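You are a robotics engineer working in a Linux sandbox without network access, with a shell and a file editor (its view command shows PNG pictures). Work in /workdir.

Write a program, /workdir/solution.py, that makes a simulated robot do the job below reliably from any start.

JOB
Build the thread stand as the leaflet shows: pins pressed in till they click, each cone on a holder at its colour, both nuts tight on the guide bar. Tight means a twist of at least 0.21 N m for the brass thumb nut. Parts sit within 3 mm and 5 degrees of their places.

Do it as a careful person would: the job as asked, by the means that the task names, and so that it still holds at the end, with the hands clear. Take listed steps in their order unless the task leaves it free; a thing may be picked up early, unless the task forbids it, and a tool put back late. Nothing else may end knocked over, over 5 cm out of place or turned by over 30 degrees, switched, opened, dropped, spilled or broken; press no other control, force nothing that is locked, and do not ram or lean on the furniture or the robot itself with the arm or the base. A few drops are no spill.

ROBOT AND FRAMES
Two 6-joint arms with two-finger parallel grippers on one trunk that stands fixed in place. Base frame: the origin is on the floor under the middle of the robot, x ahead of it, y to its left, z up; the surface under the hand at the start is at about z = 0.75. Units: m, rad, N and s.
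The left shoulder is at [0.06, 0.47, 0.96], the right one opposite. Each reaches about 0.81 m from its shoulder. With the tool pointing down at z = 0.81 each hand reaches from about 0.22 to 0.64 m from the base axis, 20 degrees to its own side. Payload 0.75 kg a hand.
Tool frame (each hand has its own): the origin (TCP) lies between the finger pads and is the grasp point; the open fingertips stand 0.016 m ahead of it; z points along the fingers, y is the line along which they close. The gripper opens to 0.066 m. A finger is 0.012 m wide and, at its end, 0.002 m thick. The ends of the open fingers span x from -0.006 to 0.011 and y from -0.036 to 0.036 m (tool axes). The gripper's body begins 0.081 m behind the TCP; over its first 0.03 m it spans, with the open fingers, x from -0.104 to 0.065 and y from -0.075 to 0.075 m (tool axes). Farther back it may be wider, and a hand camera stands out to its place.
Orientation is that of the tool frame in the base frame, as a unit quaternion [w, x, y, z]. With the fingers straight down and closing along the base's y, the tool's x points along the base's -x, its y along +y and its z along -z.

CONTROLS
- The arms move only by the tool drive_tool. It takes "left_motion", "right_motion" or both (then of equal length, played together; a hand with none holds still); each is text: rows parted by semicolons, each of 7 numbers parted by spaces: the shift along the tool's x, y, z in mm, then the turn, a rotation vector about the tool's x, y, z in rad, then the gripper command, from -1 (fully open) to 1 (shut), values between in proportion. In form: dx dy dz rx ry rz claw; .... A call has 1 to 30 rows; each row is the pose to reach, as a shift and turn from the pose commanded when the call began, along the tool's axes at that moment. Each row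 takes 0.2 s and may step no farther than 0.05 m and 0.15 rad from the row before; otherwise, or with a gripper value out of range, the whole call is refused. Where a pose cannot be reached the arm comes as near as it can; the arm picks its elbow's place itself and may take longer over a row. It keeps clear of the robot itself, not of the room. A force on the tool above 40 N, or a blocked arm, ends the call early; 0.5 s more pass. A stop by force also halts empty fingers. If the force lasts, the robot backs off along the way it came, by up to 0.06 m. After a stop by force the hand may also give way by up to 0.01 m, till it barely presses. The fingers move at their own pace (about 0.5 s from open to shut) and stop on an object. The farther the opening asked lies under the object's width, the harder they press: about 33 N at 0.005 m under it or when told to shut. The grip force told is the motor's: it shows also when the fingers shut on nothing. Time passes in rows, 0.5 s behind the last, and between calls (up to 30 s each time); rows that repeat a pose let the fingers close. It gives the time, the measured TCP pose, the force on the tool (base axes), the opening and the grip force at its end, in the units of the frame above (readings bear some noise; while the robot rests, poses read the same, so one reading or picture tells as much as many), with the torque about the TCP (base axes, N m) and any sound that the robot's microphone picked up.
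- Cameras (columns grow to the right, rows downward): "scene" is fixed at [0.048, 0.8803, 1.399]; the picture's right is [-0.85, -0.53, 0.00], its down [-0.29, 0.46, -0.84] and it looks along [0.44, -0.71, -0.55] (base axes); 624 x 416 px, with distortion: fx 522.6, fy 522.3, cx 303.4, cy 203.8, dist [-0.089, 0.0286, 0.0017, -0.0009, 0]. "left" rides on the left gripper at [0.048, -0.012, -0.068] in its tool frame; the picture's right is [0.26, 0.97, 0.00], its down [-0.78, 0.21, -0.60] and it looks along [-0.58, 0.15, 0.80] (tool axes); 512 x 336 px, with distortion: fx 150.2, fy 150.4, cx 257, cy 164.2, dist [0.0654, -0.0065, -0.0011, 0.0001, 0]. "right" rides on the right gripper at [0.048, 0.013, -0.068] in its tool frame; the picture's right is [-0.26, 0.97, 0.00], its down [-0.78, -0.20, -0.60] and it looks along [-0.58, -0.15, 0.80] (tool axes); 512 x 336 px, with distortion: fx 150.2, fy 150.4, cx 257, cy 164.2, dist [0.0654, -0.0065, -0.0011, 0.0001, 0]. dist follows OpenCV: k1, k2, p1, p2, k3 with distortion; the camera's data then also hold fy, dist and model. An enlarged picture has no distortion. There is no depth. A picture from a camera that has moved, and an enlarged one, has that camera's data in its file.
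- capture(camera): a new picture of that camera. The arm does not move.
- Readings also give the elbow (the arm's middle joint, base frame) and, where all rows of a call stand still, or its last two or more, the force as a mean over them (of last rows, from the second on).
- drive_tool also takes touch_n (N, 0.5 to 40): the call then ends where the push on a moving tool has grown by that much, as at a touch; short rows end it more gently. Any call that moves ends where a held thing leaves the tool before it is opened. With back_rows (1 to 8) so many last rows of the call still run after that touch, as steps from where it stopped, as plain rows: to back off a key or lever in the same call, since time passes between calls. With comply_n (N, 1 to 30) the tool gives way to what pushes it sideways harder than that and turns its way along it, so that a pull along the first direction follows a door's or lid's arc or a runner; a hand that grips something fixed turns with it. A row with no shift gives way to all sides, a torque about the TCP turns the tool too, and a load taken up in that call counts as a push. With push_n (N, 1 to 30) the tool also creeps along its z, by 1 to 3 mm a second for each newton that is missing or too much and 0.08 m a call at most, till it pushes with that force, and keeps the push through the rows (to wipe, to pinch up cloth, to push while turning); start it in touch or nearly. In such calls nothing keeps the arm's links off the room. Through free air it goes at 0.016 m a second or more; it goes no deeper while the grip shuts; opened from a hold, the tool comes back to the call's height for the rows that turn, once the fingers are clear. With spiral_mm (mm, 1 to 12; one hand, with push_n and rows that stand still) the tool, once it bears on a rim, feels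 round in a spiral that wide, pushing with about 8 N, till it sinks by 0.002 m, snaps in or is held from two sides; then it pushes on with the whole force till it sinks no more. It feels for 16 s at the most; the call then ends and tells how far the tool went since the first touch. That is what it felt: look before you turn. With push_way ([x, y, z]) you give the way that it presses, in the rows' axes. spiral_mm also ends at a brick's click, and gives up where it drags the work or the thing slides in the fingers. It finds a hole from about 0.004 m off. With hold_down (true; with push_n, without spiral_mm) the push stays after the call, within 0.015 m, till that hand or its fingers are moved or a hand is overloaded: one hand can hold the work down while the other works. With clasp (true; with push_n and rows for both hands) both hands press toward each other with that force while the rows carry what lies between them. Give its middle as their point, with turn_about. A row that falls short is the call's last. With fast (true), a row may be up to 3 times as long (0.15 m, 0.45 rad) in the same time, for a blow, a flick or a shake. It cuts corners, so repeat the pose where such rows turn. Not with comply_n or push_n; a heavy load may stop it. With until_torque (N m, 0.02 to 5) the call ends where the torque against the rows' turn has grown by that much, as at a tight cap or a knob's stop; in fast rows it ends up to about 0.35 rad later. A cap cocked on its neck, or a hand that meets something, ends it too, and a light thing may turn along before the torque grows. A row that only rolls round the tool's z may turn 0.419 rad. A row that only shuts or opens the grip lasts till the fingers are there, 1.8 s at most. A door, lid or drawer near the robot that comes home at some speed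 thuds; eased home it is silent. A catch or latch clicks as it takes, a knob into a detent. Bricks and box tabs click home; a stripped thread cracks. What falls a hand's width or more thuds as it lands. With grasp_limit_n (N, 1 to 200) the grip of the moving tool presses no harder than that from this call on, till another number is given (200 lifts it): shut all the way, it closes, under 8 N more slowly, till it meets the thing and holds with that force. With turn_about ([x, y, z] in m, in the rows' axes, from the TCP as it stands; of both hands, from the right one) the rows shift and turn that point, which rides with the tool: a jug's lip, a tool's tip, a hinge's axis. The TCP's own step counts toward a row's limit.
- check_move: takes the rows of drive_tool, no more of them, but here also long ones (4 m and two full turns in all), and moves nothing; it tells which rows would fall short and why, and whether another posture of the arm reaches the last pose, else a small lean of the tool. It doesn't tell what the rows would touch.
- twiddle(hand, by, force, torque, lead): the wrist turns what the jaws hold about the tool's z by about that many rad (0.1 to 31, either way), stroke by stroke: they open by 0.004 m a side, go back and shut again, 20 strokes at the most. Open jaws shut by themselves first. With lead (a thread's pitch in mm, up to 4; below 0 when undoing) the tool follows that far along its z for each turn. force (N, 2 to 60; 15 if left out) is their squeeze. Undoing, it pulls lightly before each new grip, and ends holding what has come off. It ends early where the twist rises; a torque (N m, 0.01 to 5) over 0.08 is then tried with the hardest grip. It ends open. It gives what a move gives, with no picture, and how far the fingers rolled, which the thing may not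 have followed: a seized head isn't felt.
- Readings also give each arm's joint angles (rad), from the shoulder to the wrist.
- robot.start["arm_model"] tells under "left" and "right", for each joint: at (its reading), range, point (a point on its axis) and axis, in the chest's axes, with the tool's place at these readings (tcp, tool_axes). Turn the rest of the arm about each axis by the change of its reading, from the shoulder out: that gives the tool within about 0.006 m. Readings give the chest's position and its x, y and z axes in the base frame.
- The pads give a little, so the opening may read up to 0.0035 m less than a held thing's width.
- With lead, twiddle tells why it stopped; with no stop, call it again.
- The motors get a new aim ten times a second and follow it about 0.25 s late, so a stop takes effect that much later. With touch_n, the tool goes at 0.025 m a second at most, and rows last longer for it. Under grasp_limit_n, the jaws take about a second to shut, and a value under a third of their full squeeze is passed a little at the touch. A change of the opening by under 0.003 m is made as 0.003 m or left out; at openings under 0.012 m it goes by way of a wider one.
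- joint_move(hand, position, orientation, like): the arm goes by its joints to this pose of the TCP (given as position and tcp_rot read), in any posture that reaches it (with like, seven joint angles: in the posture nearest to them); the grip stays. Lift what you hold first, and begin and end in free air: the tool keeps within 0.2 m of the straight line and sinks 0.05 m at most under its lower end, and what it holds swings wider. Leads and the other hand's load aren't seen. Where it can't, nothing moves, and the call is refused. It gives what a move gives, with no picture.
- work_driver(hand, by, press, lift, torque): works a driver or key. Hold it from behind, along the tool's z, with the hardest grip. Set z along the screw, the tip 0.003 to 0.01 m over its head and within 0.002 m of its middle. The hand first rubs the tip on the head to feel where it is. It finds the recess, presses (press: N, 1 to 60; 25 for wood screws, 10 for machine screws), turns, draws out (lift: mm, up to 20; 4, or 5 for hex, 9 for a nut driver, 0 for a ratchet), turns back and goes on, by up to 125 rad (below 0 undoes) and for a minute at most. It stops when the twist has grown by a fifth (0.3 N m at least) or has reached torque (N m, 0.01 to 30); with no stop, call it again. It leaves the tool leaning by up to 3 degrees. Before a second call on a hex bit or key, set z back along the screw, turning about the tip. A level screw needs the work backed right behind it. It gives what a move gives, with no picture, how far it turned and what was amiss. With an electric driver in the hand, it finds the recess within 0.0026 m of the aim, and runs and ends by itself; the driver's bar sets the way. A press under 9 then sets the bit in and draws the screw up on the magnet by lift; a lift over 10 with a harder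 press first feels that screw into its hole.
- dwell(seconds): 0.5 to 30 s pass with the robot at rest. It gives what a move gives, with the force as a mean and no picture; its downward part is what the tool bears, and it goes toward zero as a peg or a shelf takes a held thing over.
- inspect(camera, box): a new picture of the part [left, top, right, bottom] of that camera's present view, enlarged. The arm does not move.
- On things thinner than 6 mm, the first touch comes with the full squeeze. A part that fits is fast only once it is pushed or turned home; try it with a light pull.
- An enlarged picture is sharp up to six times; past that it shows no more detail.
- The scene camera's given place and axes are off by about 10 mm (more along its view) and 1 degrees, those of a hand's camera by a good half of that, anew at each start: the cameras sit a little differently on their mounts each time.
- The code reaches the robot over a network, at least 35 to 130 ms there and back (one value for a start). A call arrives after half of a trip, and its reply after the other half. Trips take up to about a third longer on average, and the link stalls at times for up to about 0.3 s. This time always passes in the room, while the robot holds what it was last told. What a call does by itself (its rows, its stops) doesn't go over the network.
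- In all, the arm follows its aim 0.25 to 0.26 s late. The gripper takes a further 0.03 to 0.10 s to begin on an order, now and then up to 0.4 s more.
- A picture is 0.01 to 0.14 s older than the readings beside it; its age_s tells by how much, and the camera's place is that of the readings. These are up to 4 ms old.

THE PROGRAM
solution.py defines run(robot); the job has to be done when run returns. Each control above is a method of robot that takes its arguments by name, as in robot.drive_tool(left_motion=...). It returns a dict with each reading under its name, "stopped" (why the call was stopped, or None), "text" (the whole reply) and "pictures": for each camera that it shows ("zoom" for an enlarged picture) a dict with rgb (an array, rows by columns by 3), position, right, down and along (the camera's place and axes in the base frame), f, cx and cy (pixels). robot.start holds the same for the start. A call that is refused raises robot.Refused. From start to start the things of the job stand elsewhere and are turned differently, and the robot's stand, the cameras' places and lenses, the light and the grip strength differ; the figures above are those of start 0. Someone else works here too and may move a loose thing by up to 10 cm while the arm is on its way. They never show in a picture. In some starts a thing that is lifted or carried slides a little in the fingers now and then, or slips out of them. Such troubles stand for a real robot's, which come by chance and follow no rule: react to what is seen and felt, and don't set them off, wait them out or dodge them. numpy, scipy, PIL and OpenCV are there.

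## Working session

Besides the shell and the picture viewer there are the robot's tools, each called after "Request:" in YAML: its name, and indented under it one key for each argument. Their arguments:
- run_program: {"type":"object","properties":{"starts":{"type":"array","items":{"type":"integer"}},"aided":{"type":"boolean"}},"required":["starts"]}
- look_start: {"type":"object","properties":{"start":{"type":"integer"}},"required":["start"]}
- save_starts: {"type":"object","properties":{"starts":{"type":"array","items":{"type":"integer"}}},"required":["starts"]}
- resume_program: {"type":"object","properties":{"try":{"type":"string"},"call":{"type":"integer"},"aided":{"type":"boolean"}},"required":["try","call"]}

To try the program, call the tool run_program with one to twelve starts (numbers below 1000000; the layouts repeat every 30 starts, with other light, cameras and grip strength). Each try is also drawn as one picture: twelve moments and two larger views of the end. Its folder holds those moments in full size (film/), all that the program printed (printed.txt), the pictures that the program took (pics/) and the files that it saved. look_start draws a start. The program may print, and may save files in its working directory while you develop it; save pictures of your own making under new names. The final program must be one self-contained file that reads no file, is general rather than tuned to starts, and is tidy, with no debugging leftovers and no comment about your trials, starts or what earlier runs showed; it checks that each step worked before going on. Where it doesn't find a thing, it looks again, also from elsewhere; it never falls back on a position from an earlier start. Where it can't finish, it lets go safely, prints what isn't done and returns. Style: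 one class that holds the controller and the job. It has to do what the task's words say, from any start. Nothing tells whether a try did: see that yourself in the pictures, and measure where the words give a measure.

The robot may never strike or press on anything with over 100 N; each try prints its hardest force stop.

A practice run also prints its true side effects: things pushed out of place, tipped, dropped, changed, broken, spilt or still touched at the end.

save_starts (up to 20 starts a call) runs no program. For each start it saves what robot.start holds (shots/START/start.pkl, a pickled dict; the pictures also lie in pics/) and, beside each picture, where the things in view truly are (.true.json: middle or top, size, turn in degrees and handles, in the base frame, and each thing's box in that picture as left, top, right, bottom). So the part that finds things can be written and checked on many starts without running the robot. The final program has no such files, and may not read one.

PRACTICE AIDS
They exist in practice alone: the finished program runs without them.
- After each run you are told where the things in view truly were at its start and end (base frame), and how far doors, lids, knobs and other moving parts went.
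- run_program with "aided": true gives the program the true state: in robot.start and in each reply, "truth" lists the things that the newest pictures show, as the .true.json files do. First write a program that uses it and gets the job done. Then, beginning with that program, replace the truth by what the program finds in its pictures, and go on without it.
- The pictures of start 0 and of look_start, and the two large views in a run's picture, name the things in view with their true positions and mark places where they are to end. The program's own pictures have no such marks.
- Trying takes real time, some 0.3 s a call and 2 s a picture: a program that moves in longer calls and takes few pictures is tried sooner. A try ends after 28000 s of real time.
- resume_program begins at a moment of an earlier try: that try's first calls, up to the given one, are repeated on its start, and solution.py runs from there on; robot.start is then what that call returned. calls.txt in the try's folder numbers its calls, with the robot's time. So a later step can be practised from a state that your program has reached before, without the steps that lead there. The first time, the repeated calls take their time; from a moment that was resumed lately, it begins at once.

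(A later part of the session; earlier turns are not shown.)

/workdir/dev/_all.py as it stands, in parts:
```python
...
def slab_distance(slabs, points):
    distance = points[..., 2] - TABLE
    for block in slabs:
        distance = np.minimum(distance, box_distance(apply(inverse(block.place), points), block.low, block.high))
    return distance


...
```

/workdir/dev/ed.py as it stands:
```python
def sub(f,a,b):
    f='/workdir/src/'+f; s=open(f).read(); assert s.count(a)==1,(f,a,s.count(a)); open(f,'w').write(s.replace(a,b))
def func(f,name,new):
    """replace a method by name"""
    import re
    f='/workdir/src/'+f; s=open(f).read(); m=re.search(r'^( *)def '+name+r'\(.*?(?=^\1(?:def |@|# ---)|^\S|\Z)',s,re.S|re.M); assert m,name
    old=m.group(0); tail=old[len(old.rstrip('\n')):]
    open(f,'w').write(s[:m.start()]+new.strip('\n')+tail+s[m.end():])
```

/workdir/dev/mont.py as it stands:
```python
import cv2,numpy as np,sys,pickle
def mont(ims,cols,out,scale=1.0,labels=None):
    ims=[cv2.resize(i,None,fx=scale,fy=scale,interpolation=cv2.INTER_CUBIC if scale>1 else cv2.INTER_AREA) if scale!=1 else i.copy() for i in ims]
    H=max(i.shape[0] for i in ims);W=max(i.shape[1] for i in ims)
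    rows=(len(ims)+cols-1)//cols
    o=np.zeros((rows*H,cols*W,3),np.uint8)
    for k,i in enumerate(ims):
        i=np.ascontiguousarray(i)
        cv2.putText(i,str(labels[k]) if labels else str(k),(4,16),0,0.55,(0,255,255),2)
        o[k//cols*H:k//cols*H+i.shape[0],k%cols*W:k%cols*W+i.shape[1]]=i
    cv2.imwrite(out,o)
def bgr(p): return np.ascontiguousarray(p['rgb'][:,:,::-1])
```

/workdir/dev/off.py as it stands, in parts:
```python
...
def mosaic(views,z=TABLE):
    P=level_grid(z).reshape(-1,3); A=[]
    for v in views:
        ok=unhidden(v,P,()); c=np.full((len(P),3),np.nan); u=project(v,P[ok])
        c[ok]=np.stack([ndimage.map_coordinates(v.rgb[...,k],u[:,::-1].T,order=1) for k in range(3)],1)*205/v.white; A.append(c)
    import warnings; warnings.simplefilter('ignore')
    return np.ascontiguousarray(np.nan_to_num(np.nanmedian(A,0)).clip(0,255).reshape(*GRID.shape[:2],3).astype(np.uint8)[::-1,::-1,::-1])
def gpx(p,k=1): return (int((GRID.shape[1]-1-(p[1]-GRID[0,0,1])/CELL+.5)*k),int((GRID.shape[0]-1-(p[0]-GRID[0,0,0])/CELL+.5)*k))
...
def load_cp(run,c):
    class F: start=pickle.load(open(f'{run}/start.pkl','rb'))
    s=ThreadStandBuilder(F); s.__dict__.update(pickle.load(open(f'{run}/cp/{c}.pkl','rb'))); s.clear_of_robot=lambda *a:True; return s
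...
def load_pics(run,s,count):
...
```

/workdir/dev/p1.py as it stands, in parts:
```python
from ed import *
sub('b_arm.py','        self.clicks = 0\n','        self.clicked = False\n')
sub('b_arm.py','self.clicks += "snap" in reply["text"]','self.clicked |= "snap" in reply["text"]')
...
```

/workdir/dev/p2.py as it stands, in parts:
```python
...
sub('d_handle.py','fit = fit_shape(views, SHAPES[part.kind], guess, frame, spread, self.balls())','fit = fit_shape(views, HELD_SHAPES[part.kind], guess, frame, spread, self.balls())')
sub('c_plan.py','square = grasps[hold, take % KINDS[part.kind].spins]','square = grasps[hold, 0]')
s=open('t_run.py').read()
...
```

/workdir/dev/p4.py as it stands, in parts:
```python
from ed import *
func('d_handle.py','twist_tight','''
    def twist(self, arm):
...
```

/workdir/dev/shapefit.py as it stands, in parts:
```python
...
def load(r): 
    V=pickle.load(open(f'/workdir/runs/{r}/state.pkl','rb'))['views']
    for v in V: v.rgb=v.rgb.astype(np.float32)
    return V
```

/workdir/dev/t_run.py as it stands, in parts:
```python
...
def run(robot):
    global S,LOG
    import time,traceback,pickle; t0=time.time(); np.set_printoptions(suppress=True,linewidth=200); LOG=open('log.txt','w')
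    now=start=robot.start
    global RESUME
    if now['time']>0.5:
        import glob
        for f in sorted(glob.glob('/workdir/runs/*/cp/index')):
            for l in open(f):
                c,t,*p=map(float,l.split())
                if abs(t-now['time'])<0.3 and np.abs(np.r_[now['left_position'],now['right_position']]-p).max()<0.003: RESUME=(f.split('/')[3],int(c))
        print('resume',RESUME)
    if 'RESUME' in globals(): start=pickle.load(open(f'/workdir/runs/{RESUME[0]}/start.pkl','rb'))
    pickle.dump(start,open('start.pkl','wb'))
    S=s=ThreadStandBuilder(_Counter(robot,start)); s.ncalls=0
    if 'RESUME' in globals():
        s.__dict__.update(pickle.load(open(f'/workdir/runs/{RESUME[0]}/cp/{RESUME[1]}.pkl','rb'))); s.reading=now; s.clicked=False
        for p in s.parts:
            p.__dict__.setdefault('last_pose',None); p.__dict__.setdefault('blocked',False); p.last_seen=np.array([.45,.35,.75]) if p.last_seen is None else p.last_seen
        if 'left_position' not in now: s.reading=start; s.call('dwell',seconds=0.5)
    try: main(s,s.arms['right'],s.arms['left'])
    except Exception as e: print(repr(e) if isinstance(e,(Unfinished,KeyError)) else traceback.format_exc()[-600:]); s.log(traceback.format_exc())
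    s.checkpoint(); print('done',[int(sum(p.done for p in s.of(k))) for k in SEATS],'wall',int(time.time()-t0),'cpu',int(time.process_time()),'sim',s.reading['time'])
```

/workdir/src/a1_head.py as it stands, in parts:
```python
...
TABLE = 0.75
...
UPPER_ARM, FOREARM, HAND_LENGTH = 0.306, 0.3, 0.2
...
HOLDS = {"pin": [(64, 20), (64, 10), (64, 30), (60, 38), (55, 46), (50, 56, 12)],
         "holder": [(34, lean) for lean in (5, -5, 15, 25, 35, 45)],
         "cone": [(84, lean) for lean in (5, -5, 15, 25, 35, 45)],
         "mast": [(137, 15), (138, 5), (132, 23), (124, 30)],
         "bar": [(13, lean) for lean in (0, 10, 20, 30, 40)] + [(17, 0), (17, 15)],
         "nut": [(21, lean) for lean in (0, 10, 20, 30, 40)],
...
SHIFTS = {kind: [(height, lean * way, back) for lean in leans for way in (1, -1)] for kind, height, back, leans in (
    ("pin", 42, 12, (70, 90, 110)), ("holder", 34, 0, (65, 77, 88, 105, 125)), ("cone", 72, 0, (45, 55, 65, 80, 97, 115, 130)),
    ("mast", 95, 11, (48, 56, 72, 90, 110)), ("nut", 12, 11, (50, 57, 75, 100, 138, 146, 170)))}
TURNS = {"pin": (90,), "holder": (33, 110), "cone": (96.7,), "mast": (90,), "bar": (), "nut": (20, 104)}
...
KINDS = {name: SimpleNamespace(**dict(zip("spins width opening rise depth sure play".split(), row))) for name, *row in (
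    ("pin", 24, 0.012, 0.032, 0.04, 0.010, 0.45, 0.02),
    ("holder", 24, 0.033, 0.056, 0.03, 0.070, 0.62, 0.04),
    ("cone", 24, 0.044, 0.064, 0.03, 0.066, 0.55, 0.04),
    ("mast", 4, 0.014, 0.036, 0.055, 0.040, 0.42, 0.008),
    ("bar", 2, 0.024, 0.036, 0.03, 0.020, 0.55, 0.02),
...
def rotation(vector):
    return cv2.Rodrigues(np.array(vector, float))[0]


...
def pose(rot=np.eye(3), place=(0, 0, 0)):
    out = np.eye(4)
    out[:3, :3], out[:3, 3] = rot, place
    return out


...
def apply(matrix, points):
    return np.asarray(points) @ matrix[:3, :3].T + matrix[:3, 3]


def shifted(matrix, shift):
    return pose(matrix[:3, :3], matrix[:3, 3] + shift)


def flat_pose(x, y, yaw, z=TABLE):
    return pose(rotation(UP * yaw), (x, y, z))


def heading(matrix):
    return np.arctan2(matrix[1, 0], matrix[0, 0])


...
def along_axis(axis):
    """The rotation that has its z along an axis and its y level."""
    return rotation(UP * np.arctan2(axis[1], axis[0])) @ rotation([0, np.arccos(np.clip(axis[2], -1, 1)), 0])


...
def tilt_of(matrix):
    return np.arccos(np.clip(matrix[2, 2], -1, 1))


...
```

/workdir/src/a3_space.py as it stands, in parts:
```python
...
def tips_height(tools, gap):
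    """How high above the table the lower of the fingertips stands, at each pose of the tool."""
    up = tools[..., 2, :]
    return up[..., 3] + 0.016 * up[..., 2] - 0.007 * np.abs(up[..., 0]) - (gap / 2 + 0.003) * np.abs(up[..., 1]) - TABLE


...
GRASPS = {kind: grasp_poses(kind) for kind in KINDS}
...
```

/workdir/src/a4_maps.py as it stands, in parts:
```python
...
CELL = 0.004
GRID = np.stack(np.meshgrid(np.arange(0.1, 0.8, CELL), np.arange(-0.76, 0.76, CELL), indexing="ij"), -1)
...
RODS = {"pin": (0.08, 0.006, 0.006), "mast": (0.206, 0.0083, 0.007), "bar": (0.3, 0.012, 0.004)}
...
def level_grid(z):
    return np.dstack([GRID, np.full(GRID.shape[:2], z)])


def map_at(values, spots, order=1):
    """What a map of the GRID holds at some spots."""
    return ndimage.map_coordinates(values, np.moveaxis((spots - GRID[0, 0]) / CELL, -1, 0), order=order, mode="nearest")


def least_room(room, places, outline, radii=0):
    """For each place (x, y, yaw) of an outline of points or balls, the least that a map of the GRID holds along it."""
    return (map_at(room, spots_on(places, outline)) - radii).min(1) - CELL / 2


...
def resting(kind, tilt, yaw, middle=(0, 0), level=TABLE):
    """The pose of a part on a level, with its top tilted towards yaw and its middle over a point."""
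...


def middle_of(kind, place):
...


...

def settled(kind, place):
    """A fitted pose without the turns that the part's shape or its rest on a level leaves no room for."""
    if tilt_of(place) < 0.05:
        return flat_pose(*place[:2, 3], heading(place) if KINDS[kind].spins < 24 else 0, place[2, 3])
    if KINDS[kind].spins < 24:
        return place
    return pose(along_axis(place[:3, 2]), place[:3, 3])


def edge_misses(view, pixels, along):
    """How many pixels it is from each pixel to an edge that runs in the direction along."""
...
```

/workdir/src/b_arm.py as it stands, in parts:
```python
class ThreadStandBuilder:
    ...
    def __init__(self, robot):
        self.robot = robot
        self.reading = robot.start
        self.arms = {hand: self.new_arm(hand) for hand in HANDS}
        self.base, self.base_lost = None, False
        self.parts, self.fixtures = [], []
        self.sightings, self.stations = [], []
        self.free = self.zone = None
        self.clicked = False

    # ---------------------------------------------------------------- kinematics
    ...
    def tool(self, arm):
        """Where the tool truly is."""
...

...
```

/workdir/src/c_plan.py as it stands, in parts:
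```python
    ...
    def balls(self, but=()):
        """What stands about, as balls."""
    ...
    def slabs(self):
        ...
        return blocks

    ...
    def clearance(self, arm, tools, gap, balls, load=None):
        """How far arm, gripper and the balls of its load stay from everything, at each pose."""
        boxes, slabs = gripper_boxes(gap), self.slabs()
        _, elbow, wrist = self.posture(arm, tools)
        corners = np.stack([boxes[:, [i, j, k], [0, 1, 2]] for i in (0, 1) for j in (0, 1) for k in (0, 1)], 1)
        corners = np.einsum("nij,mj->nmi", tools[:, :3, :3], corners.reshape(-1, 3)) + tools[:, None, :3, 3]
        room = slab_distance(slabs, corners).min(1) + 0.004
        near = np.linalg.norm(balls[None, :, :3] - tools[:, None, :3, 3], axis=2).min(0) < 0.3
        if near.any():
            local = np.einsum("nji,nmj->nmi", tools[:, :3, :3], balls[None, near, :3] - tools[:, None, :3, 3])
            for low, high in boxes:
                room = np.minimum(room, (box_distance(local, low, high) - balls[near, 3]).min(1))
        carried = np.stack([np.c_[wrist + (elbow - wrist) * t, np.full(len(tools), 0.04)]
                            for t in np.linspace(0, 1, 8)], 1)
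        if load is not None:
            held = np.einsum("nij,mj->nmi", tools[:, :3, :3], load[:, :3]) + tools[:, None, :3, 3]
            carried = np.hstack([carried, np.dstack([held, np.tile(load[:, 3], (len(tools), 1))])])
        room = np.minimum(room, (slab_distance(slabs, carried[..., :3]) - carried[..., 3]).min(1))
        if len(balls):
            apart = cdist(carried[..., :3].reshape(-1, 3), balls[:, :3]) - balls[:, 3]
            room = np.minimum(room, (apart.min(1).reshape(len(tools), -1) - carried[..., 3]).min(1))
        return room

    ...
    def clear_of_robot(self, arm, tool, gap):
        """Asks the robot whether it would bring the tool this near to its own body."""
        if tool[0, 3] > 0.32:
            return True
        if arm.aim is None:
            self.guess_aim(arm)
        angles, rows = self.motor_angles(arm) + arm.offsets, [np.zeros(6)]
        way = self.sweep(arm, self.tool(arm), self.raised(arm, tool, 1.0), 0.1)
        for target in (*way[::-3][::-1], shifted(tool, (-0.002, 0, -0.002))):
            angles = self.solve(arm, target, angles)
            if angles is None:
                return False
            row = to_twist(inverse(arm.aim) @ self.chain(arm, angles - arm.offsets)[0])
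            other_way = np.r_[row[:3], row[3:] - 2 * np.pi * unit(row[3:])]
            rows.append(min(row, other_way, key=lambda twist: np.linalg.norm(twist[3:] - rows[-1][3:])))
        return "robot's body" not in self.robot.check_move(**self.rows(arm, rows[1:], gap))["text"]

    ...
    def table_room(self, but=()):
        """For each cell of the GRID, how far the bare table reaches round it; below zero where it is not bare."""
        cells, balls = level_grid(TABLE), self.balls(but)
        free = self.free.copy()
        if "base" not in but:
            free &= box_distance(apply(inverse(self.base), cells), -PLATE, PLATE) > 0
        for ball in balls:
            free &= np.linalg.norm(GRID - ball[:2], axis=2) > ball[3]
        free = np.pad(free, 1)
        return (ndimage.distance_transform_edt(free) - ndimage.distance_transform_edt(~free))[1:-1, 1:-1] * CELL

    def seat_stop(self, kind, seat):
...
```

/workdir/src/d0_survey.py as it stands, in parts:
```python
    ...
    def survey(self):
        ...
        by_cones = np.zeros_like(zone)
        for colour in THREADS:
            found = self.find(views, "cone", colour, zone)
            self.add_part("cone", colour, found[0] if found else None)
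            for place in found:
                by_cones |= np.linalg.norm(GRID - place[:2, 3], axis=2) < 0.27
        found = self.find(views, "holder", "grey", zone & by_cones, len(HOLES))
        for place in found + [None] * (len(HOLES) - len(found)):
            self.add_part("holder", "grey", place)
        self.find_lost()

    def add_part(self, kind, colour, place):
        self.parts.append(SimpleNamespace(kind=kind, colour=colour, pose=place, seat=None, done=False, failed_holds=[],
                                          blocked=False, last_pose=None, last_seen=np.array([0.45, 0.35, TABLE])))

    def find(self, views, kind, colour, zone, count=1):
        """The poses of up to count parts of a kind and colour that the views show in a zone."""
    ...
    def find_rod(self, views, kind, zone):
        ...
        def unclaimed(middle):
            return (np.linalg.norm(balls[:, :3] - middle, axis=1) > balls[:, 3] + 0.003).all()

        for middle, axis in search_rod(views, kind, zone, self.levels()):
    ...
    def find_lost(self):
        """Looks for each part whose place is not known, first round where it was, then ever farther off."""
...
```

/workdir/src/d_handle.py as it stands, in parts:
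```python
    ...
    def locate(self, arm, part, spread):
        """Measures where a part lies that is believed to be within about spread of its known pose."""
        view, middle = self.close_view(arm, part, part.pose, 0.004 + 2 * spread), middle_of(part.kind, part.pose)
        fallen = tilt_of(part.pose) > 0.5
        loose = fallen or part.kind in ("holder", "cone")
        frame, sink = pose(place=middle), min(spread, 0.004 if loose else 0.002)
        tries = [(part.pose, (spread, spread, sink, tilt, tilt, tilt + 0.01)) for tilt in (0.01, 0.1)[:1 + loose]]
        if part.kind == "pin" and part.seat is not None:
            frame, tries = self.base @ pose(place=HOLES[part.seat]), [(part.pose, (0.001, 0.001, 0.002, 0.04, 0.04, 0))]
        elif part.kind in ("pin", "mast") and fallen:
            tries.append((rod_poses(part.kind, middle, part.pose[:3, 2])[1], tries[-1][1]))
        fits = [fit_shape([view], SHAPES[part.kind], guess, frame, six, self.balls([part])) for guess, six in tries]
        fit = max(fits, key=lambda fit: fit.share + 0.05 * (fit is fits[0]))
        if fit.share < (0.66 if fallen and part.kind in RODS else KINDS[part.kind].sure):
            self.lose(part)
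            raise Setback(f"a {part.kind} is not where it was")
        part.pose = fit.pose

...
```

```bash
cd /workdir; awk '{c=substr($2,2)+0} c>=260 && c<=340' runs/061_start127/log.txt | grep -v 'base n\|ADVANCE\|-\?[0-9.]* 1.020\]' | cut -c1-130 | sed 's/  */ /g' | head -64
```

```text
412 c261 #103 pin [380.0 -243.6 759.1] ax [40.1 -40.8] yaw 134 sh 0.78 mv [-0.2 -0.5 3.4]
412 c261 #104 pin [379.9 -243.8 755.8] ax [40.3 -40.7] yaw -15 sh 0.84 mv [-0.3 -0.7 0.1]
412 c261 #105 pin [437.0 -301.5 756.4] ax [-40.2 40.8] yaw -46 sh 0.74 mv [1.3 -0.9 5.4]
414 c262 move err [-0.4 -3.1 -0.6] [0.1 0.5 0.1] F [1 -1 2] gap 0.0317
414 c263 #106 pin [380.5 -243.1 756.9] ax [39.8 -41.2] yaw -19 sh 0.68 mv [0.6 0.7 1.1]
414 c263 #107 pin [380.5 -243.2 755.7] ax [39.8 -41.1] yaw -24 sh 0.67 mv [0.6 0.6 -0.2]
414 c263 #108 pin [436.3 -300.5 757.0] ax [-40.2 40.8] yaw -62 sh 0.62 mv [0.1 0.1 0.1]
416 c264 move err [-0.2 -0.8 0.5] [0.0 -0.1 0.3] F [2 0 3] gap 0.0317
418 c265 grip [409.2 -274.1 770.0] F [0 -0 4] gap 0.0108
419 c266 move err [0.3 0.7 -0.6] [0.1 0.0 0.0] F [-0 1 -5] gap 0.0108
419 c267 #109 pin [380.8 -242.2 795.5] ax [39.7 -41.3] yaw 43 sh 0.90 mv [0.7 1.0 -0.8]
420 c268 travel right [0.411 -0.272 0.800] [-44 1 -0] err [0.7 0.5 -0.2] [0.1 -0.3 -0.0] F [-4 -2 2] gap 0.0108
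420 c269 #110 pin [382.7 -241.1 785.6] ax [40.4 -40.7] yaw 51 sh 0.86 mv [0.2 0.0 -0.2]
422 c270 move err [-1.2 0.5 1.5] [0.1 0.0 0.3] F [-0 -1 9] gap 0.0108
423 c271 move err [0.0 0.0 0.0] [0.0 0.0 0.0] F [1 -0 9] gap 0.0108
426 c272 grip [409.8 -271.2 769.9] F [-1 -0 0] gap 0.0317
427 c273 move err [-0.6 0.0 -0.3] [0.1 -0.1 0.2] F [1 -0 -5] gap 0.0317
427 c274 #111 pin [379.4 -242.2 758.3] ax [40.4 -40.6] yaw -44 sh 0.71 mv [-0.9 -0.8 2.3]
427 c274 #112 pin [379.4 -242.3 756.8] ax [40.5 -40.5] yaw -39 sh 0.66 mv [-0.9 -1.0 0.8]
427 c274 #113 pin [436.0 -298.9 756.9] ax [-40.5 40.5] yaw -109 sh 0.65 mv [-0.9 -1.0 0.9]
427 c274 LEG pin [379.4 -242.2 758.3] ax [40.4 -40.6] yaw -45 cost 8.7 right grasp 57 [-45 -34 0] to 3 [352.0 -167.9 755.6] ax [0
431 c275 travel right [0.456 -0.319 0.896] [-45 -34 0] err [-0.8 0.8 0.7] [0.4 0.1 0.0] F [-8 -0 0] gap 0.0317
431 c277 #114 pin [383.6 -246.1 766.0] ax [40.4 -40.7] yaw -16 sh 0.68 mv [4.2 -3.9 7.7]
431 c277 #115 pin [383.7 -246.2 767.4] ax [40.2 -40.5] yaw 138 sh 0.71 mv [4.2 -4.0 9.2]
431 c277 #116 pin [440.0 -299.3 757.6] ax [-40.7 40.3] yaw 140 sh 0.62 mv [4.1 -0.5 -0.9]
433 c278 move err [-2.3 1.1 -0.8] [0.1 -0.2 -0.3] F [1 -1 2] gap 0.0317
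433 c279 #117 pin [382.6 -244.6 762.6] ax [40.3 -40.7] yaw -42 sh 0.65 mv [-1.1 1.5 -3.4]
433 c279 #118 pin [382.5 -244.8 763.1] ax [40.4 -40.6] yaw -31 sh 0.60 mv [-1.1 1.3 -2.9]
433 c279 #119 pin [440.0 -301.1 764.8] ax [-41.1 39.8] yaw 125 sh 0.52 mv [-0.0 1.7 -1.2]
433 c279 LOSE pin grey None [383.6 -246.1 766.0] ax [40.4 -40.7] yaw -16
433 c279 !! Setback a pin is not where it was
434 c280 grip [432.9 -297.4 815.9] F [-1 -0 2] gap 0.0518
436 c281 move err [0.3 0.5 0.4] [-0.3 0.1 0.1] F [1 -0 -3] gap 0.0518
438 c282 grip [433.3 -296.9 897.6] F [0 0 -4] gap 0.0659
450 c290 #120 pin [382.1 -239.7 760.7] ax [40.9 -40.2] yaw 134 sh 0.67 mv [-1.5 6.4 -5.3]
450 c290 LEG pin [382.1 -239.7 760.7] ax [40.9 -40.2] yaw 134 cost 8.4 right grasp 57 [-44 -35 0] to 3 [352.0 -167.9 755.6] ax [0
460 c292 travel right [0.461 -0.317 0.896] [-44 -35 0] err [1.6 0.2 1.2] [0.3 -0.2 -0.3] F [-6 -2 0] gap 0.0317
460 c294 #121 pin [382.5 -245.4 763.5] ax [40.4 -40.6] yaw 133 sh 0.69 mv [0.3 -5.6 2.8]
460 c294 #122 pin [383.7 -246.4 767.2] ax [39.7 -40.5] yaw 132 sh 0.79 mv [1.5 -6.7 6.5]
460 c294 #123 pin [439.7 -303.3 757.1] ax [-40.3 40.6] yaw -45 sh 0.67 mv [0.5 -7.6 -2.0]
461 c295 move err [-0.5 0.5 -1.6] [0.1 0.1 -0.1] F [2 0 3] gap 0.0317
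461 c296 #124 pin [383.8 -246.0 764.2] ax [39.7 -40.5] yaw 132 sh 0.69 mv [0.1 0.4 -2.9]
461 c296 #125 pin [384.4 -246.0 763.6] ax [40.8 -40.2] yaw -106 sh 0.63 mv [0.8 0.4 -3.6]
461 c296 #126 pin [440.0 -302.8 756.7] ax [-40.3 40.6] yaw -35 sh 0.66 mv [0.9 0.0 0.9]
464 c297 move err [15.5 -6.4 16.1] [-0.7 -1.9 -2.6] F [2 -4 23] gap 0.0317
465 c298 move err [16.8 -8.7 15.6] [-0.3 -2.5 -2.3] F [4 -4 22] gap 0.0317
466 c299 move err [19.4 -12.0 16.1] [-0.3 -3.2 -2.4] F [6 -6 22] gap 0.0317
467 c300 grip [439.6 -296.3 780.3] F [4 -4 24] gap 0.0
467 c300 !! Setback the fingers have missed a pin
469 c301 grip [439.6 -296.2 780.3] F [1 -5 24] gap 0.0202
471 c302 move err [-1.5 -1.0 0.2] [0.0 0.3 0.4] F [0 0 -5] gap 0.0202
471 c302 LEG pin [383.8 -246.0 764.2] ax [39.7 -40.5] yaw 132 cost 13.5 right grasp 57 [-45 -42 0] to 3 [352.0 -167.9 755.6] ax [
473 c303 travel right [0.473 -0.338 0.896] [-45 -42 0] err [-0.5 -1.1 0.5] [0.1 0.2 -0.0] F [-7 -0 0] gap 0.032
473 c305 #127 pin [386.0 -245.3 766.6] ax [40.0 -40.2] yaw 132 sh 0.65 mv [2.2 0.7 2.4]
473 c305 #128 pin [382.0 -242.0 758.9] ax [40.4 -40.4] yaw 111 sh 0.64 mv [-1.8 4.0 -5.4]
473 c305 #129 pin [444.3 -304.1 751.1] ax [-40.6 40.3] yaw -57 sh 0.70 mv [5.0 -1.6 -1.8]
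473 c305 LOSE pin grey None [383.8 -246.0 764.2] ax [39.7 -40.5] yaw 132
473 c305 !! Setback a pin is not where it was
474 c306 grip [473.5 -339.5 897.1] F [-8 0 0] gap 0.0518
476 c307 move err [-0.8 0.5 0.9] [0.2 0.1 -0.3] F [2 1 -3] gap 0.0518
478 c308 grip [472.4 -339.0 981.0] F [1 0 -3] gap 0.0659
491 c316 #130 pin [380.8 -239.6 763.9] ax [41.6 -38.7] yaw 131 sh 0.62 mv [-3.0 6.4 -0.3]
491 c316 LEG pin [380.8 -239.6 763.9] ax [41.6 -38.7] yaw 131 cost 13.3 right grasp 57 [-42 -41 1] to 3 [352.0 -167.9 755.6] ax [
500 c318 travel right [0.472 -0.326 0.896] [-42 -41 1] err [0.1 -0.2 1.0] [-0.0 0.1 0.2] F [-8 -0 1] gap 0.032
```

```bash
cd /workdir; python3 - <<'E'
import sys; sys.path.insert(0,'/workdir/dev')
from off import *
ims=[]
for run in ('runs/061_start127','runs/061_start120'):
    cs=[int(l.split()[0]) for l in open(run+'/cp/index')]
    s=load_cp(run,cs[1]); V=load_pics(run,s,17)
    im=mosaic(V); im=cv2.resize(im,None,fx=2,fy=2)
    cnt,_=cv2.findContours(cv2.resize(np.ascontiguousarray(s.free[::-1,::-1]).astype(np.uint8),None,fx=2,fy=2,interpolation=0),cv2.RETR_LIST,cv2.CHAIN_APPROX_NONE)
    cv2.drawContours(im,cnt,-1,(0,255,0),1); cv2.circle(im,gpx((0.51,-0.37),2),4,(0,0,255),-1); ims.append(im)
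cv2.imwrite('/tmp/m.png',np.vstack(ims))
E
```

```text
(no output)
```

View /tmp/m.png

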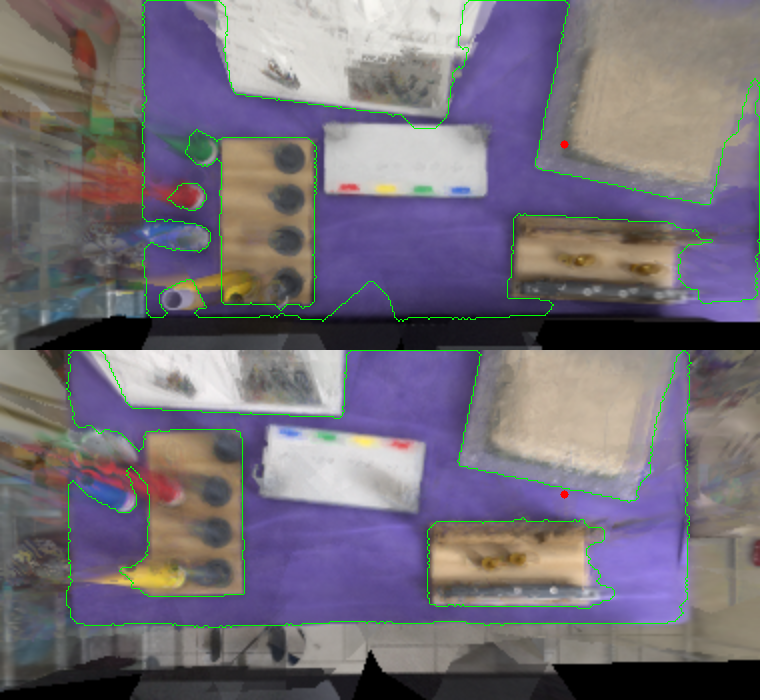

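```bash
cd /workdir; ls runs/061_start127/ runs/061_start127/film | head -30 | tr '\n' ' '; python3 - <<'E'
import json,glob,collections
c=collections.Counter()
for f in glob.glob('/workdir/shots/*/pics/*.true.json'):
    d=json.load(open(f)); d=d if isinstance(d,list) else d.get('things',d)
    for t in d: c[t['name']]+=1
print(c)
import cv2,numpy as np
ims=[cv2.imread(f'/workdir/shots/{n}/pics/000_scene.png')[60:330,:] for n in (7,14)]
ims+=[cv2.imread(f'/workdir/shots/{n}/pics/000_right.png')[:270] for n in (7,14)]
cv2.imwrite('/tmp/m.png',np.hstack([np.vstack(ims[:2]),np.vstack(ims[2:])]))
E
```

```text
runs/061_start127/: calls.txt cp film film.png k log.txt pics printed.txt solution.py start.pkl  runs/061_start127/film: 00_0s.png 01_33s.png 02_65s.png 03_99s.png 04_132s.png 05_171s.png 06_202s.png 07_250s.png 08_315s.png 09_398s.png 10_498s.png 11_599s.png Counter({'cone holder': 480, 'spool pin': 480, 'square mast': 240, 'thread stand base': 120, 'red thread cone': 120, 'yellow thread cone': 120, 'green thread cone': 120, 'blue thread cone': 120, 'thread guide bar': 120})
```

View /tmp/m.png

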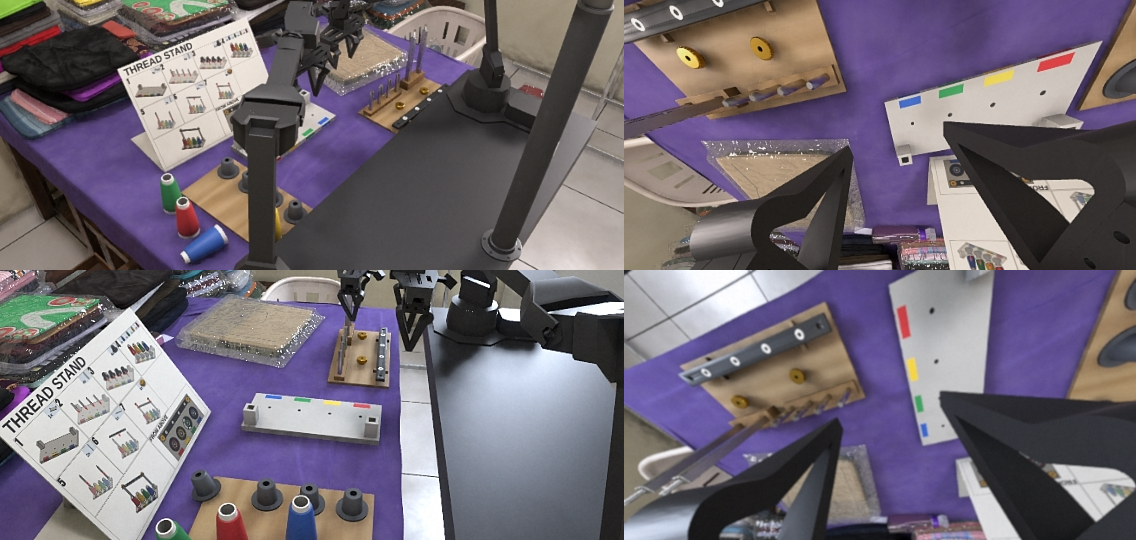

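```bash
cd /workdir; cat src/a3_space.py; python3 - <<'E'
import sys; sys.path.insert(0,'/workdir/dev')
from off import *
for kind in ('pin','mast','nut','holder'):
  for tilt in TURNS[kind]:
    P=resting(kind,tilt,0,(0.4,0)); G=GRASPS[kind][0]; T=P@G.reshape(-1,4,4); th=tips_height(T,KINDS[kind].opening).reshape(G.shape[:2]); dz=T[:,2,2].reshape(G.shape[:2]); ok=(dz<-0.4)&(np.abs(T[:,2,1])<0.45).reshape(G.shape[:2])
    print(kind,tilt,[(h,round(th[i][ok[i]].max()*1000,1)) for i,h in enumerate(HOLDS[kind]+SHIFTS[kind]) if ok[i].any()])
E
```

```text
# -------------------------------------------------------------------- room to move in

def column(radius, low, high, top_radius=None):
    """Balls (x, y, z, radius) that fill a column about the z axis, from mm."""
    top_radius = radius if top_radius is None else top_radius
    count = int(np.ceil((high - low) / radius)) + 1
    z, size = np.linspace(low, high, count), np.linspace(radius, top_radius, count)
    return np.c_[0 * z, 0 * z, z, size] / 1000


def moved_balls(matrix, balls):
    return np.c_[apply(matrix, balls[:, :3]), balls[:, 3]]


BALLS = {
    "pin": column(6.5, 6, 75),
    "holder": np.vstack([column(19, 19, 27), np.c_[ring_edge((0, 0, 0.004), 0.026, 16)[:, :3], np.full(16, 0.004)]]),
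    "cone": np.vstack([column(27, 24, 90, 18), np.c_[ring_edge((0, 0, 0.008), 0.02, 10)[:, :3], np.full(10, 0.008)]]),
    "mast": np.vstack([column(9.5, 9, 180), column(4, 190, 203)]),
    "bar": np.array([[x, y, 0.004, 0.007] for x in np.linspace(-0.144, 0.144, 25) for y in (-0.006, 0.006)]),
    "nut": np.array([[0, 0, 0.006, 0.012]]),
    "socket": column(18, 20, 42),
}


def gripper_boxes(gap):
    """Boxes (low corner, high corner) that enclose the gripper, in the tool's frame."""
    boxes = [(-104, -75, -111, 65, 75, -81), (-104, -50, -215, 45, 50, -111), (30, -30, -100, 65, 30, -67)]
    for low, high, half, thick in ((2, 16, 8, 7), (-12, 2, 11, 13), (-32, -12, 16, 25), (-81, -32, 24, 40)):
        inner, outer = gap * 500, gap * 500 + thick
        boxes += [(-half, inner, low, half, outer, high), (-half, -outer, low, half, -inner, high)]
    return np.array(boxes).reshape(-1, 2, 3) / 1000


def tips_height(tools, gap):
    """How high above the table the lower of the fingertips stands, at each pose of the tool."""
    up = tools[..., 2, :]
    return up[..., 3] + 0.016 * up[..., 2] - 0.007 * np.abs(up[..., 0]) - (gap / 2 + 0.003) * np.abs(up[..., 1]) - TABLE


def box_distance(points, low, high):
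    beyond = np.maximum(low - points, points - high)
    return np.linalg.norm(np.maximum(beyond, 0), axis=-1) + np.minimum(beyond.max(-1), 0)


def slab(place, low, high):
    """A block that stands on the table, from its corners in mm in the frame of place."""
    return SimpleNamespace(place=place, low=np.array([*low, -100]) / 1000, high=np.array(high) / 1000)


ROBOT_BODY = [slab(pose(), (-300, -600), (160, 600, 828)), slab(pose(), (-50, -570), (145, -370, 875)),
              slab(pose(), (-50, 370), (145, 570, 875))]


def slab_distance(slabs, points):
    distance = points[..., 2] - TABLE
    for block in slabs:
        distance = np.minimum(distance, box_distance(apply(inverse(block.place), points), block.low, block.high))
    return distance


def tool_angles(tool):
    """Yaw, pitch and roll of a tool; with no roll as for hand_rotation."""
    yaw, pitch, roll = Rotation.from_matrix(tool[:3, :3] @ DOWN).as_euler("ZYX")
    return np.array([yaw, -pitch, roll])


def eased(count):
    """Shares of a way, one a row, that start and end gently."""
    t = np.arange(1, count + 1) / count
    return t - 0.7 * np.sin(2 * np.pi * t) / (2 * np.pi)


def grasp_poses(kind):
    """The tool's poses on a part, by hold and by turn about its axis, and what each hold costs.

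    The turns come once more for each of the kind's ROLLS.
    """
    holds = np.array([(*hold, 0)[:3] for hold in HOLDS[kind] + SHIFTS.get(kind, [])], float)
    spins = np.arange(KINDS[kind].spins) * 2 * np.pi / KINDS[kind].spins
    tips = pose(place=(0, 0, 0.009))
    rolls = [tips @ pose(rotation([np.radians(roll), 0, 0])) @ inverse(tips) for roll in (0, *ROLLS.get(kind, ()))]
    poses = [[pose(hand_rotation(spin, np.radians(lean)), UP * height / 1000) @ pose(place=-UP * back / 1000) @ roll
              for roll in rolls for spin in spins] for height, lean, back in holds]
    return np.array(poses), np.minimum(np.abs(holds[:, 1] - holds[0, 1]) / 26, 1.7) ** 2


GRASPS = {kind: grasp_poses(kind) for kind in KINDS}


def in_the_way(eyes, points, balls):
    """Which of the lines from eyes to points a ball stands in."""
    sight, depth = unit(points - eyes), np.linalg.norm(points - eyes, axis=-1)
    towards = balls[:, :3] - eyes[..., None, :]
    along = (sight[..., None, :] * towards).sum(-1)
    miss = (towards ** 2).sum(-1) - along ** 2
    return ((miss < balls[:, 3] ** 2) & (along > 0) & (along < depth[..., None] - balls[:, 3])).any(-1)


def spots_on(places, points):
    """Where points of the base lie on the table, for each of its places (x, y, yaw)."""
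    spots = (places[:, :1] + 1j * places[:, 1:2]) + np.exp(1j * places[:, 2:]) * (points[:, 0] + 1j * points[:, 1])
    return np.stack([spots.real, spots.imag], -1)
pin 90 [((64, 30), np.float64(-8.1)), ((60, 38), np.float64(-9.4)), ((55, 46), np.float64(-10.4)), ((50, 56, 12), np.float64(-1.2)), ((42, 70, 12), np.float64(-0.2)), ((42, -70, 12), np.float64(-0.2)), ((42, 90, 12), np.float64(2.0)), ((42, -90, 12), np.float64(2.0)), ((42, 110, 12), np.float64(-0.2)), ((42, -110, 12), np.float64(-0.2))]
mast 90 [((124, 30), np.float64(-7.1)), ((95, 48, 11), np.float64(-1.4)), ((95, -48, 11), np.float64(-1.4)), ((95, 56, 11), np.float64(-1.1)), ((95, -56, 11), np.float64(-1.1)), ((95, 72, 11), np.float64(0.1)), ((95, -72, 11), np.float64(0.1)), ((95, 90, 11), np.float64(2.0)), ((95, -90, 11), np.float64(2.0)), ((95, 110, 11), np.float64(-0.1)), ((95, -110, 11), np.float64(-0.1))]
nut 20 [((21, 0), np.float64(5.0)), ((21, 10), np.float64(5.5)), ((21, 20), np.float64(6.5)), ((21, 30), np.float64(6.8)), ((21, 40), np.float64(8.4)), ((12, 50, 11), np.float64(6.2)), ((12, -50, 11), np.float64(6.2)), ((12, 57, 11), np.float64(5.8)), ((12, -57, 11), np.float64(5.8)), ((12, 75, 11), np.float64(5.4)), ((12, -75, 11), np.float64(5.4))]
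nut 104 [((21, 40), np.float64(-1.1)), ((12, 50, 11), np.float64(5.8)), ((12, -50, 11), np.float64(5.8)), ((12, 57, 11), np.float64(5.8)), ((12, -57, 11), np.float64(5.8)), ((12, 75, 11), np.float64(6.6)), ((12, -75, 11), np.float64(6.6)), ((12, 100, 11), np.float64(8.9)), ((12, -100, 11), np.float64(8.9)), ((12, 138, 11), np.float64(6.3)), ((12, -138, 11), np.float64(6.3)), ((12, 146, 11), np.float64(6.0)), ((12, -146, 11), np.float64(6.0)), ((12, 170, 11), np.float64(5.9)), ((12, -170, 11), np.float64(5.9))]
holder 33 [((34, 5), np.float64(27.9)), ((34, -5), np.float64(27.9)), ((34, 15), np.float64(28.9)), ((34, 25), np.float64(30.4)), ((34, 35), np.float64(28.6)), ((34, 45), np.float64(27.7)), ((34, 65, 0), np.float64(27.6)), ((34, -65, 0), np.float64(27.6)), ((34, 77, 0), np.float64(28.5)), ((34, -77, 0), np.float64(28.5)), ((34, 88, 0), np.float64(29.9)), ((34, -88, 0), np.float64(29.9))]
holder 110 [((34, 45), np.float64(4.8)), ((34, 65, 0), np.float64(1.7)), ((34, -65, 0), np.float64(1.7)), ((34, 77, 0), np.float64(0.7)), ((34, -77, 0), np.float64(0.7)), ((34, 88, 0), np.float64(0.5)), ((34, -88, 0), np.float64(0.5)), ((34, 105, 0), np.float64(1.4)), ((34, -105, 0), np.float64(1.4)), ((34, 125, 0), np.float64(0.7)), ((34, -125, 0), np.float64(0.7))]
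```

```bash
cd /workdir/dev && python3 - <<'E'
from ed import *
sub('c_plan.py','''        if tool[0, 3] > 0.32:
''','''        if apply(tool, [(0, 0, 0), (0, 0, -HAND_LENGTH)])[:, 0].min() > 0.32:
''')
sub('c_plan.py','''        room = slab_distance(slabs, corners).min(1) + 0.004
''','''        over_clutter = np.maximum(map_at(self.from_clutter, corners[..., :2]), corners[..., 2] - TABLE - 0.045)
        room = np.minimum(slab_distance(slabs, corners), over_clutter).min(1) + 0.004
''')
sub('b_arm.py','''        self.free = self.zone = None
''','''        self.free = self.zone = None
        self.from_clutter = np.ones(GRID.shape[:2])
''')
sub('c_plan.py','''        free = np.pad(free, 1)
        return (ndimage.distance_transform_edt(free) - ndimage.distance_transform_edt(~free))[1:-1, 1:-1] * CELL
''','''        return depth_in(np.pad(free, 1))[1:-1, 1:-1]
''')
sub('a4_maps.py','''def least_room(''','''def depth_in(cells):
    """How deep each cell lies within a set of cells; below zero outside it."""
    return (ndimage.distance_transform_edt(cells) - ndimage.distance_transform_edt(~cells)) * CELL


def least_room(''')
sub('d0_survey.py','''            self.add_part("holder", "grey", place)
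        self.find_lost()
''','''            self.add_part("holder", "grey", place)
        self.find_lost()

        patches, _ = ndimage.label(ndimage.binary_opening(zone & ~self.free, iterations=12))
        clutter = (patches > 0) & ~np.isin(patches, map_at(patches, self.balls()[:, :2], 0))
        if clutter.any():
            self.from_clutter = 0.025 - depth_in(clutter)
''')
sub('d0_survey.py','''            return (np.linalg.norm(balls[:, :3] - middle, axis=1) > balls[:, 3] + 0.003).all()
''','''            apart = np.linalg.norm(balls[:, :3] - middle, axis=1) - balls[:, 3]
            return apart.min() > 0.003 and slab_distance(self.slabs(), middle) > -0.002
''')
sub('d_handle.py','''        frame, sink = pose(place=middle), min(spread, 0.004 if loose else 0.002)
''','''        frame, sink = pose(place=middle), 0.001 if fallen and part.kind in RODS else min(spread, 0.004 if loose else 0.002)
''')
func('a4_maps.py','settled','''def settled(kind, place):
    """A fitted pose without the turns that the part's shape or its rest on a level leaves no room for."""
    if tilt_of(place) < 0.05:
        return flat_pose(*place[:2, 3], heading(place) if KINDS[kind].spins < 24 else 0, place[2, 3])
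    if kind in ("pin", "mast") and abs(place[2, 2]) * RODS[kind][0] < 0.006:
        middle = np.maximum(middle_of(kind, place), (-1, -1, TABLE + RODS[kind][2]))
        level = pose(rotation(np.cross(place[:3, 2], place[:3, 2] * [1, 1, 0])) @ place[:3, :3])
        place = shifted(level, middle - middle_of(kind, level))
    return place if KINDS[kind].spins < 24 else pose(along_axis(place[:3, 2]), place[:3, 3])
''')
E
cd /workdir; sed -i "s/        for p in s.parts:\$/        s.__dict__.setdefault('from_clutter',np.ones(GRID.shape[:2]))\n        for p in s.parts:/" dev/t_run.py
python3 - <<'E'
import sys; sys.path.insert(0,'/workdir/dev')
from off import *
ims=[]
for run in sorted(glob.glob('runs/05[1-3]_start*')+glob.glob('runs/061*'))[-16:]:
    try: cs=[int(l.split()[0]) for l in open(run+'/cp/index')]
    except: continue
    s=load_cp(run,cs[0])
    zone = s.zone & (slab_distance(s.slabs(), level_grid(TABLE + 0.007)) > 0)
    patches, _ = ndimage.label(ndimage.binary_opening(zone & ~s.free, iterations=12))
    clutter = (patches > 0) & ~np.isin(patches, map_at(patches, s.balls()[:, :2], 0))
    im=np.zeros((*zone.shape,3),np.uint8); im[s.zone]=60; im[s.free]=(150,70,90); im[patches>0]=(0,150,150); im[clutter]=(0,0,130); im[depth_in(clutter)>0.025]=(0,0,255)
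    im=np.ascontiguousarray(im[::-1,::-1])
    for b in s.balls(): cv2.circle(im,gpx(b),int(b[3]/CELL),(255,255,255),1)
    cv2.putText(im,run[-3:],(2,12),0,.4,(255,255,255)); ims.append(cv2.resize(im,None,fx=.75,fy=.75,interpolation=cv2.INTER_AREA))
while len(ims)%4: ims.append(ims[0]*0)
cv2.imwrite('/tmp/m.png',np.vstack([np.hstack(ims[i:i+4]) for i in range(0,len(ims),4)]))
E
```

```text
(no output)
```

View /tmp/m.png

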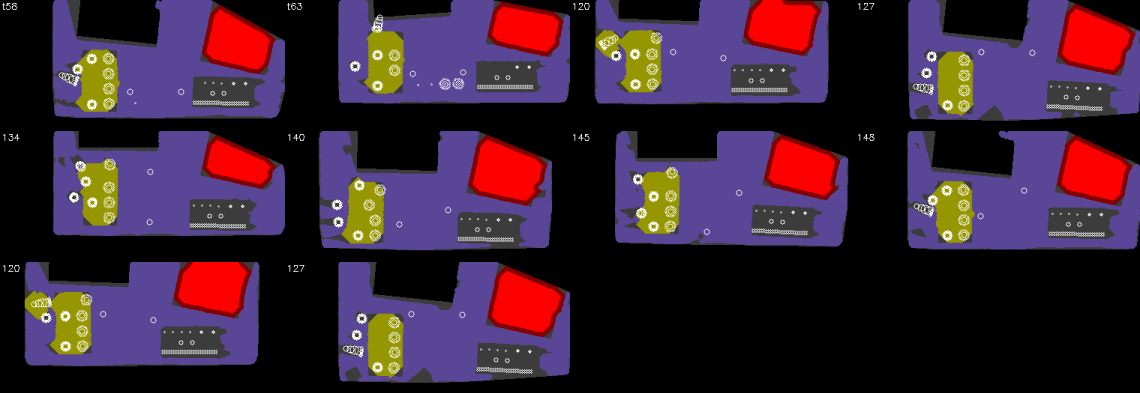

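```bash
cd /workdir; cat src/e_base.py; cat dev/lint.py; grep -h '!!' runs/05[0-5]*/log.txt | sed 's/^[0-9]* c[0-9]* //; s/\[.*//' | sort | uniq -c | sort -rn
```

```text
    # ---------------------------------------------------------------- moving the base within easy reach

    def strain(self, places):
        """How hard the arms have to stretch to build on the base at each of some places (x, y, yaw)."""
        holes, sockets = spots_on(places, HOLES), spots_on(places, SOCKETS)

        def reaching(spots, easy, width):
            near = (np.maximum(0.255 - spots[..., 0], 0) / 0.02) ** 2
            return [near + (np.maximum(np.linalg.norm(spots - arm.points[1, :2], axis=-1) - easy, 0) / width) ** 2
                    for arm in self.arms.values()]

        total = reaching(sockets.mean(1), 0.53, 0.035)[1]
        for spots, easy, width in ((holes, 0.58, 0.04), (sockets, 0.57, 0.03)):
            left, right = reaching(spots, easy, width)
            total += np.minimum(right, 3 + (left + right).min(1, keepdims=True) + left).sum(1)
        left, right = reaching(holes, 0.57, 0.04)
        total += 2 * np.minimum(left, 1.5 + right).sum(1)
        left, right = reaching(sockets, 0.49, 0.02)
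        return total + np.minimum(right, 1 + left).sum(1)

    def best_station(self):
        """The best place for the base that it can be drawn to over the bare table."""
        here, room = np.array([*self.base[:2, 3], heading(self.base)]), self.table_room(["base"])
        outline = box_edge((0, 0, 0), PLATE, (12, 6), margin=0)[:, :3]
        places = np.array([here, *product(np.arange(0.26, 0.47, 0.01), np.arange(-0.16, 0.22, 0.01),
                                          here[2] + np.radians(np.arange(-90, 91, 7.5)))])
        cost = self.strain(places) + 1.5 * (places - here)[:, 2] ** 2 + 3 * np.linalg.norm((places - here)[:, :2], axis=1)
        cost[1:] += 1 if len(self.stations) == 1 else 3
        cost[1:] += (np.maximum(0.022 - least_room(room, places[1:], outline), 0) / 0.008) ** 2
        cost[1:][spots_on(places[1:], outline)[..., 0].min(1) < 0.19] = np.inf
        for t in np.linspace(0.1, 1, 10):
            wanted = min(least_room(room, here[None], outline)[0] - 0.003 + 0.012 * t, 0.008)
            cost[1:][least_room(room, here + t * (places[1:] - here), outline) < wanted] = np.inf
        for k in np.argsort(cost)[:300:4]:
            holds = None if k == 0 else self.socket_holds(flat_pose(*places[k]))
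            if k == 0 or holds is not None:
                return flat_pose(*places[k]), holds
        return self.base, None

    def spine(self, arm, tools):
        """For each pose of the tool, points along the middle of the hand and the forearm."""
        _, elbow, wrist = self.posture(arm, tools)
        body = [tools[:, :3] @ (x, 0, z, 1) for x, z in product((-0.06, 0.02), (-0.11, -0.16))]
        return np.stack(body + [wrist + (elbow - wrist) * t for t in np.linspace(0, 1, 6)], 1)

    def socket_holds(self, goal):
        """For each arm a hold on a socket that serves all the way of the base to goal, or None."""
        grasps, effort = GRASPS["socket"]
        balls, kind, arms = self.balls(["base"]), KINDS["socket"], list(self.arms.values())
        holds = np.vstack([pose(place=socket) @ grasps.reshape(-1, 4, 4) for socket in SOCKETS])
        way = np.array([blend(self.base, goal, t) @ holds for t in np.linspace(0, 1, 5)])
        pull = (way[-1] - way[0])[:, :3, 3]
        effort = np.tile(np.repeat(effort, kind.spins), 2) + 20 * np.abs(np.cross(way[2, :, :3, 1], pull)[:, 2])
        left, right = (self.tool_costs(arm, way.reshape(-1, 4, 4), kind.opening, balls, kind.rise).reshape(5, -1).max(0)
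                       + effort for arm in arms)
        costs = left[:, None] + right
        for tools in way:
            apart = cdist(*(self.spine(arm, tools).reshape(-1, 3) for arm in arms))
            apart = apart.reshape(len(holds), -1, len(holds), len(apart) // len(holds)).min((1, 3))
            costs += (np.maximum(0.16 - apart, 0) / 0.02) ** 2
        costs[cdist(holds[:, :3, 3], holds[:, :3, 3]) < 0.1] = np.inf
        while costs.min() < 16:
            chosen = np.unravel_index(costs.argmin(), costs.shape)
            for side, (arm, hold) in enumerate(zip(arms, chosen)):
                if not all(self.clear_of_robot(arm, tool, kind.opening) for tool in way[[0, -1], hold]):
                    np.moveaxis(costs, side, 0)[hold] = np.inf
                    break
            else:
                return holds[list(chosen)]
        return None

    def drag_base(self, goal, holds):
        """Draws the base over the table by both sockets."""
        arms, kind = list(self.arms.values()), KINDS["socket"]
        for arm, hold in zip(arms, holds):
            arm.opening = kind.opening
            self.travel(arm, self.hover(arm, self.base @ hold, SAFE_HEIGHT + 0.018), alone=arm is arms[0])
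            self.review(self.see_base(arm, apply(self.base, hold[:3, 3])))
            self.move(arm, self.hover(arm, self.base @ hold, TABLE + 0.095))
            self.see_base(arm, apply(self.base, hold[:3, 3]))
            self.move(arm, self.hover(arm, self.base @ hold, TABLE + 0.075), self.base @ hold, step=0.01)
            self.grip(arm, 0)
            if not self.grips(arm, "socket"):
                raise Setback("the fingers have missed a socket of the base")
        self.base_lost = True
        way = self.line(flattened(self.base), shifted(goal, 0.005 * unit((goal - flattened(self.base))[:3, 3])), 0.012)
        self.play(arms, [self.lead(arm, [place @ hold for place in way]) for arm, hold in zip(arms, holds)])
        self.set_base(goal)
        for arm in arms:
            self.let_go(arm, kind.opening, 0.08)

    def find_base(self):
        """Finds the base anew with both cameras."""
        moved = True
        for arm in reversed(self.arms.values()):
            seen = 0
            for outlook in ((0.3, 0.25, 0.94), (-0.7, 0.45, 0.92), (1.2, 0.2, 1.0), (-0.2, 0.1, 1.04), (0.6, 0.5, 1.08)):
                if seen < 2 and self.sight_base(self.look_at(arm, self.base[:2, 3], *outlook), moved):
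                    seen, moved = seen + 1, False
        if moved:
            raise Unfinished("the base is not to be found")
        self.base_lost = False

    def place_base(self):
        """Brings the base to where both arms can build on it."""
        for _ in range(6):
            try:
                if self.base_lost:
                    self.find_base()
                goal, holds = self.best_station()
                if holds is None:
                    return
                self.drag_base(goal, holds)
            except Setback:
                self.recover()
                with suppress(Setback):
                    self.park(self.arms["right"])
"""import the file, and check names and self.attributes statically"""
import sys,runpy,ast,builtins,symtable
f=sys.argv[1]; g=runpy.run_path(f); src=open(f).read(); tree=ast.parse(src)
def walk(t):
    for s in t.get_symbols():
        if s.is_global() and s.is_referenced() and s.get_name() not in g and not hasattr(builtins,s.get_name()) and s.get_name() not in('RESUME',) and t.get_name()!='top': print('UNDEFINED',s.get_name(),'in',t.get_name())
    for c in t.get_children(): walk(c)
walk(symtable.symtable(src,f,'exec'))
C=g['ThreadStandBuilder']
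at=[n for n in ast.walk(tree) if isinstance(n,ast.Attribute) and isinstance(n.value,ast.Name) and n.value.id in('self',)]
stored={n.attr for n in at if isinstance(n.ctx,ast.Store)}|{'ncalls'}
for n in at:
    if n.attr not in stored and not hasattr(C,n.attr): print('NO ATTR',n.attr,n.lineno)
print('ok',len(src.split('\n')),'lines')
     13 !! Setback a holder is out of reach
      6 !! Setback a nut is not where it was
      6 !! Setback a move was cut short: out of reach
      2 !! Setback a nut lies otherwise than it seemed
      1 !! Unfinished a holder could not be fitted
      1 !! Setback a nut does not come tight on the bar
      1 !! Setback a move was cut short: stopped in row 5 (left hand): the held thing left the tool; the commanded pose is now the measured one
      1 !! Setback a move was cut short: stopped in row 4 (left hand): the held thing left the tool; the commanded pose is now the measured one
      1 !! Setback a move was cut short: stopped in row 22 (left hand): the held thing left the tool; the commanded pose is now the measured one
      1 !! Setback a cone is not where it was
      1 !! Setback a cone does not come up with the fingers
```

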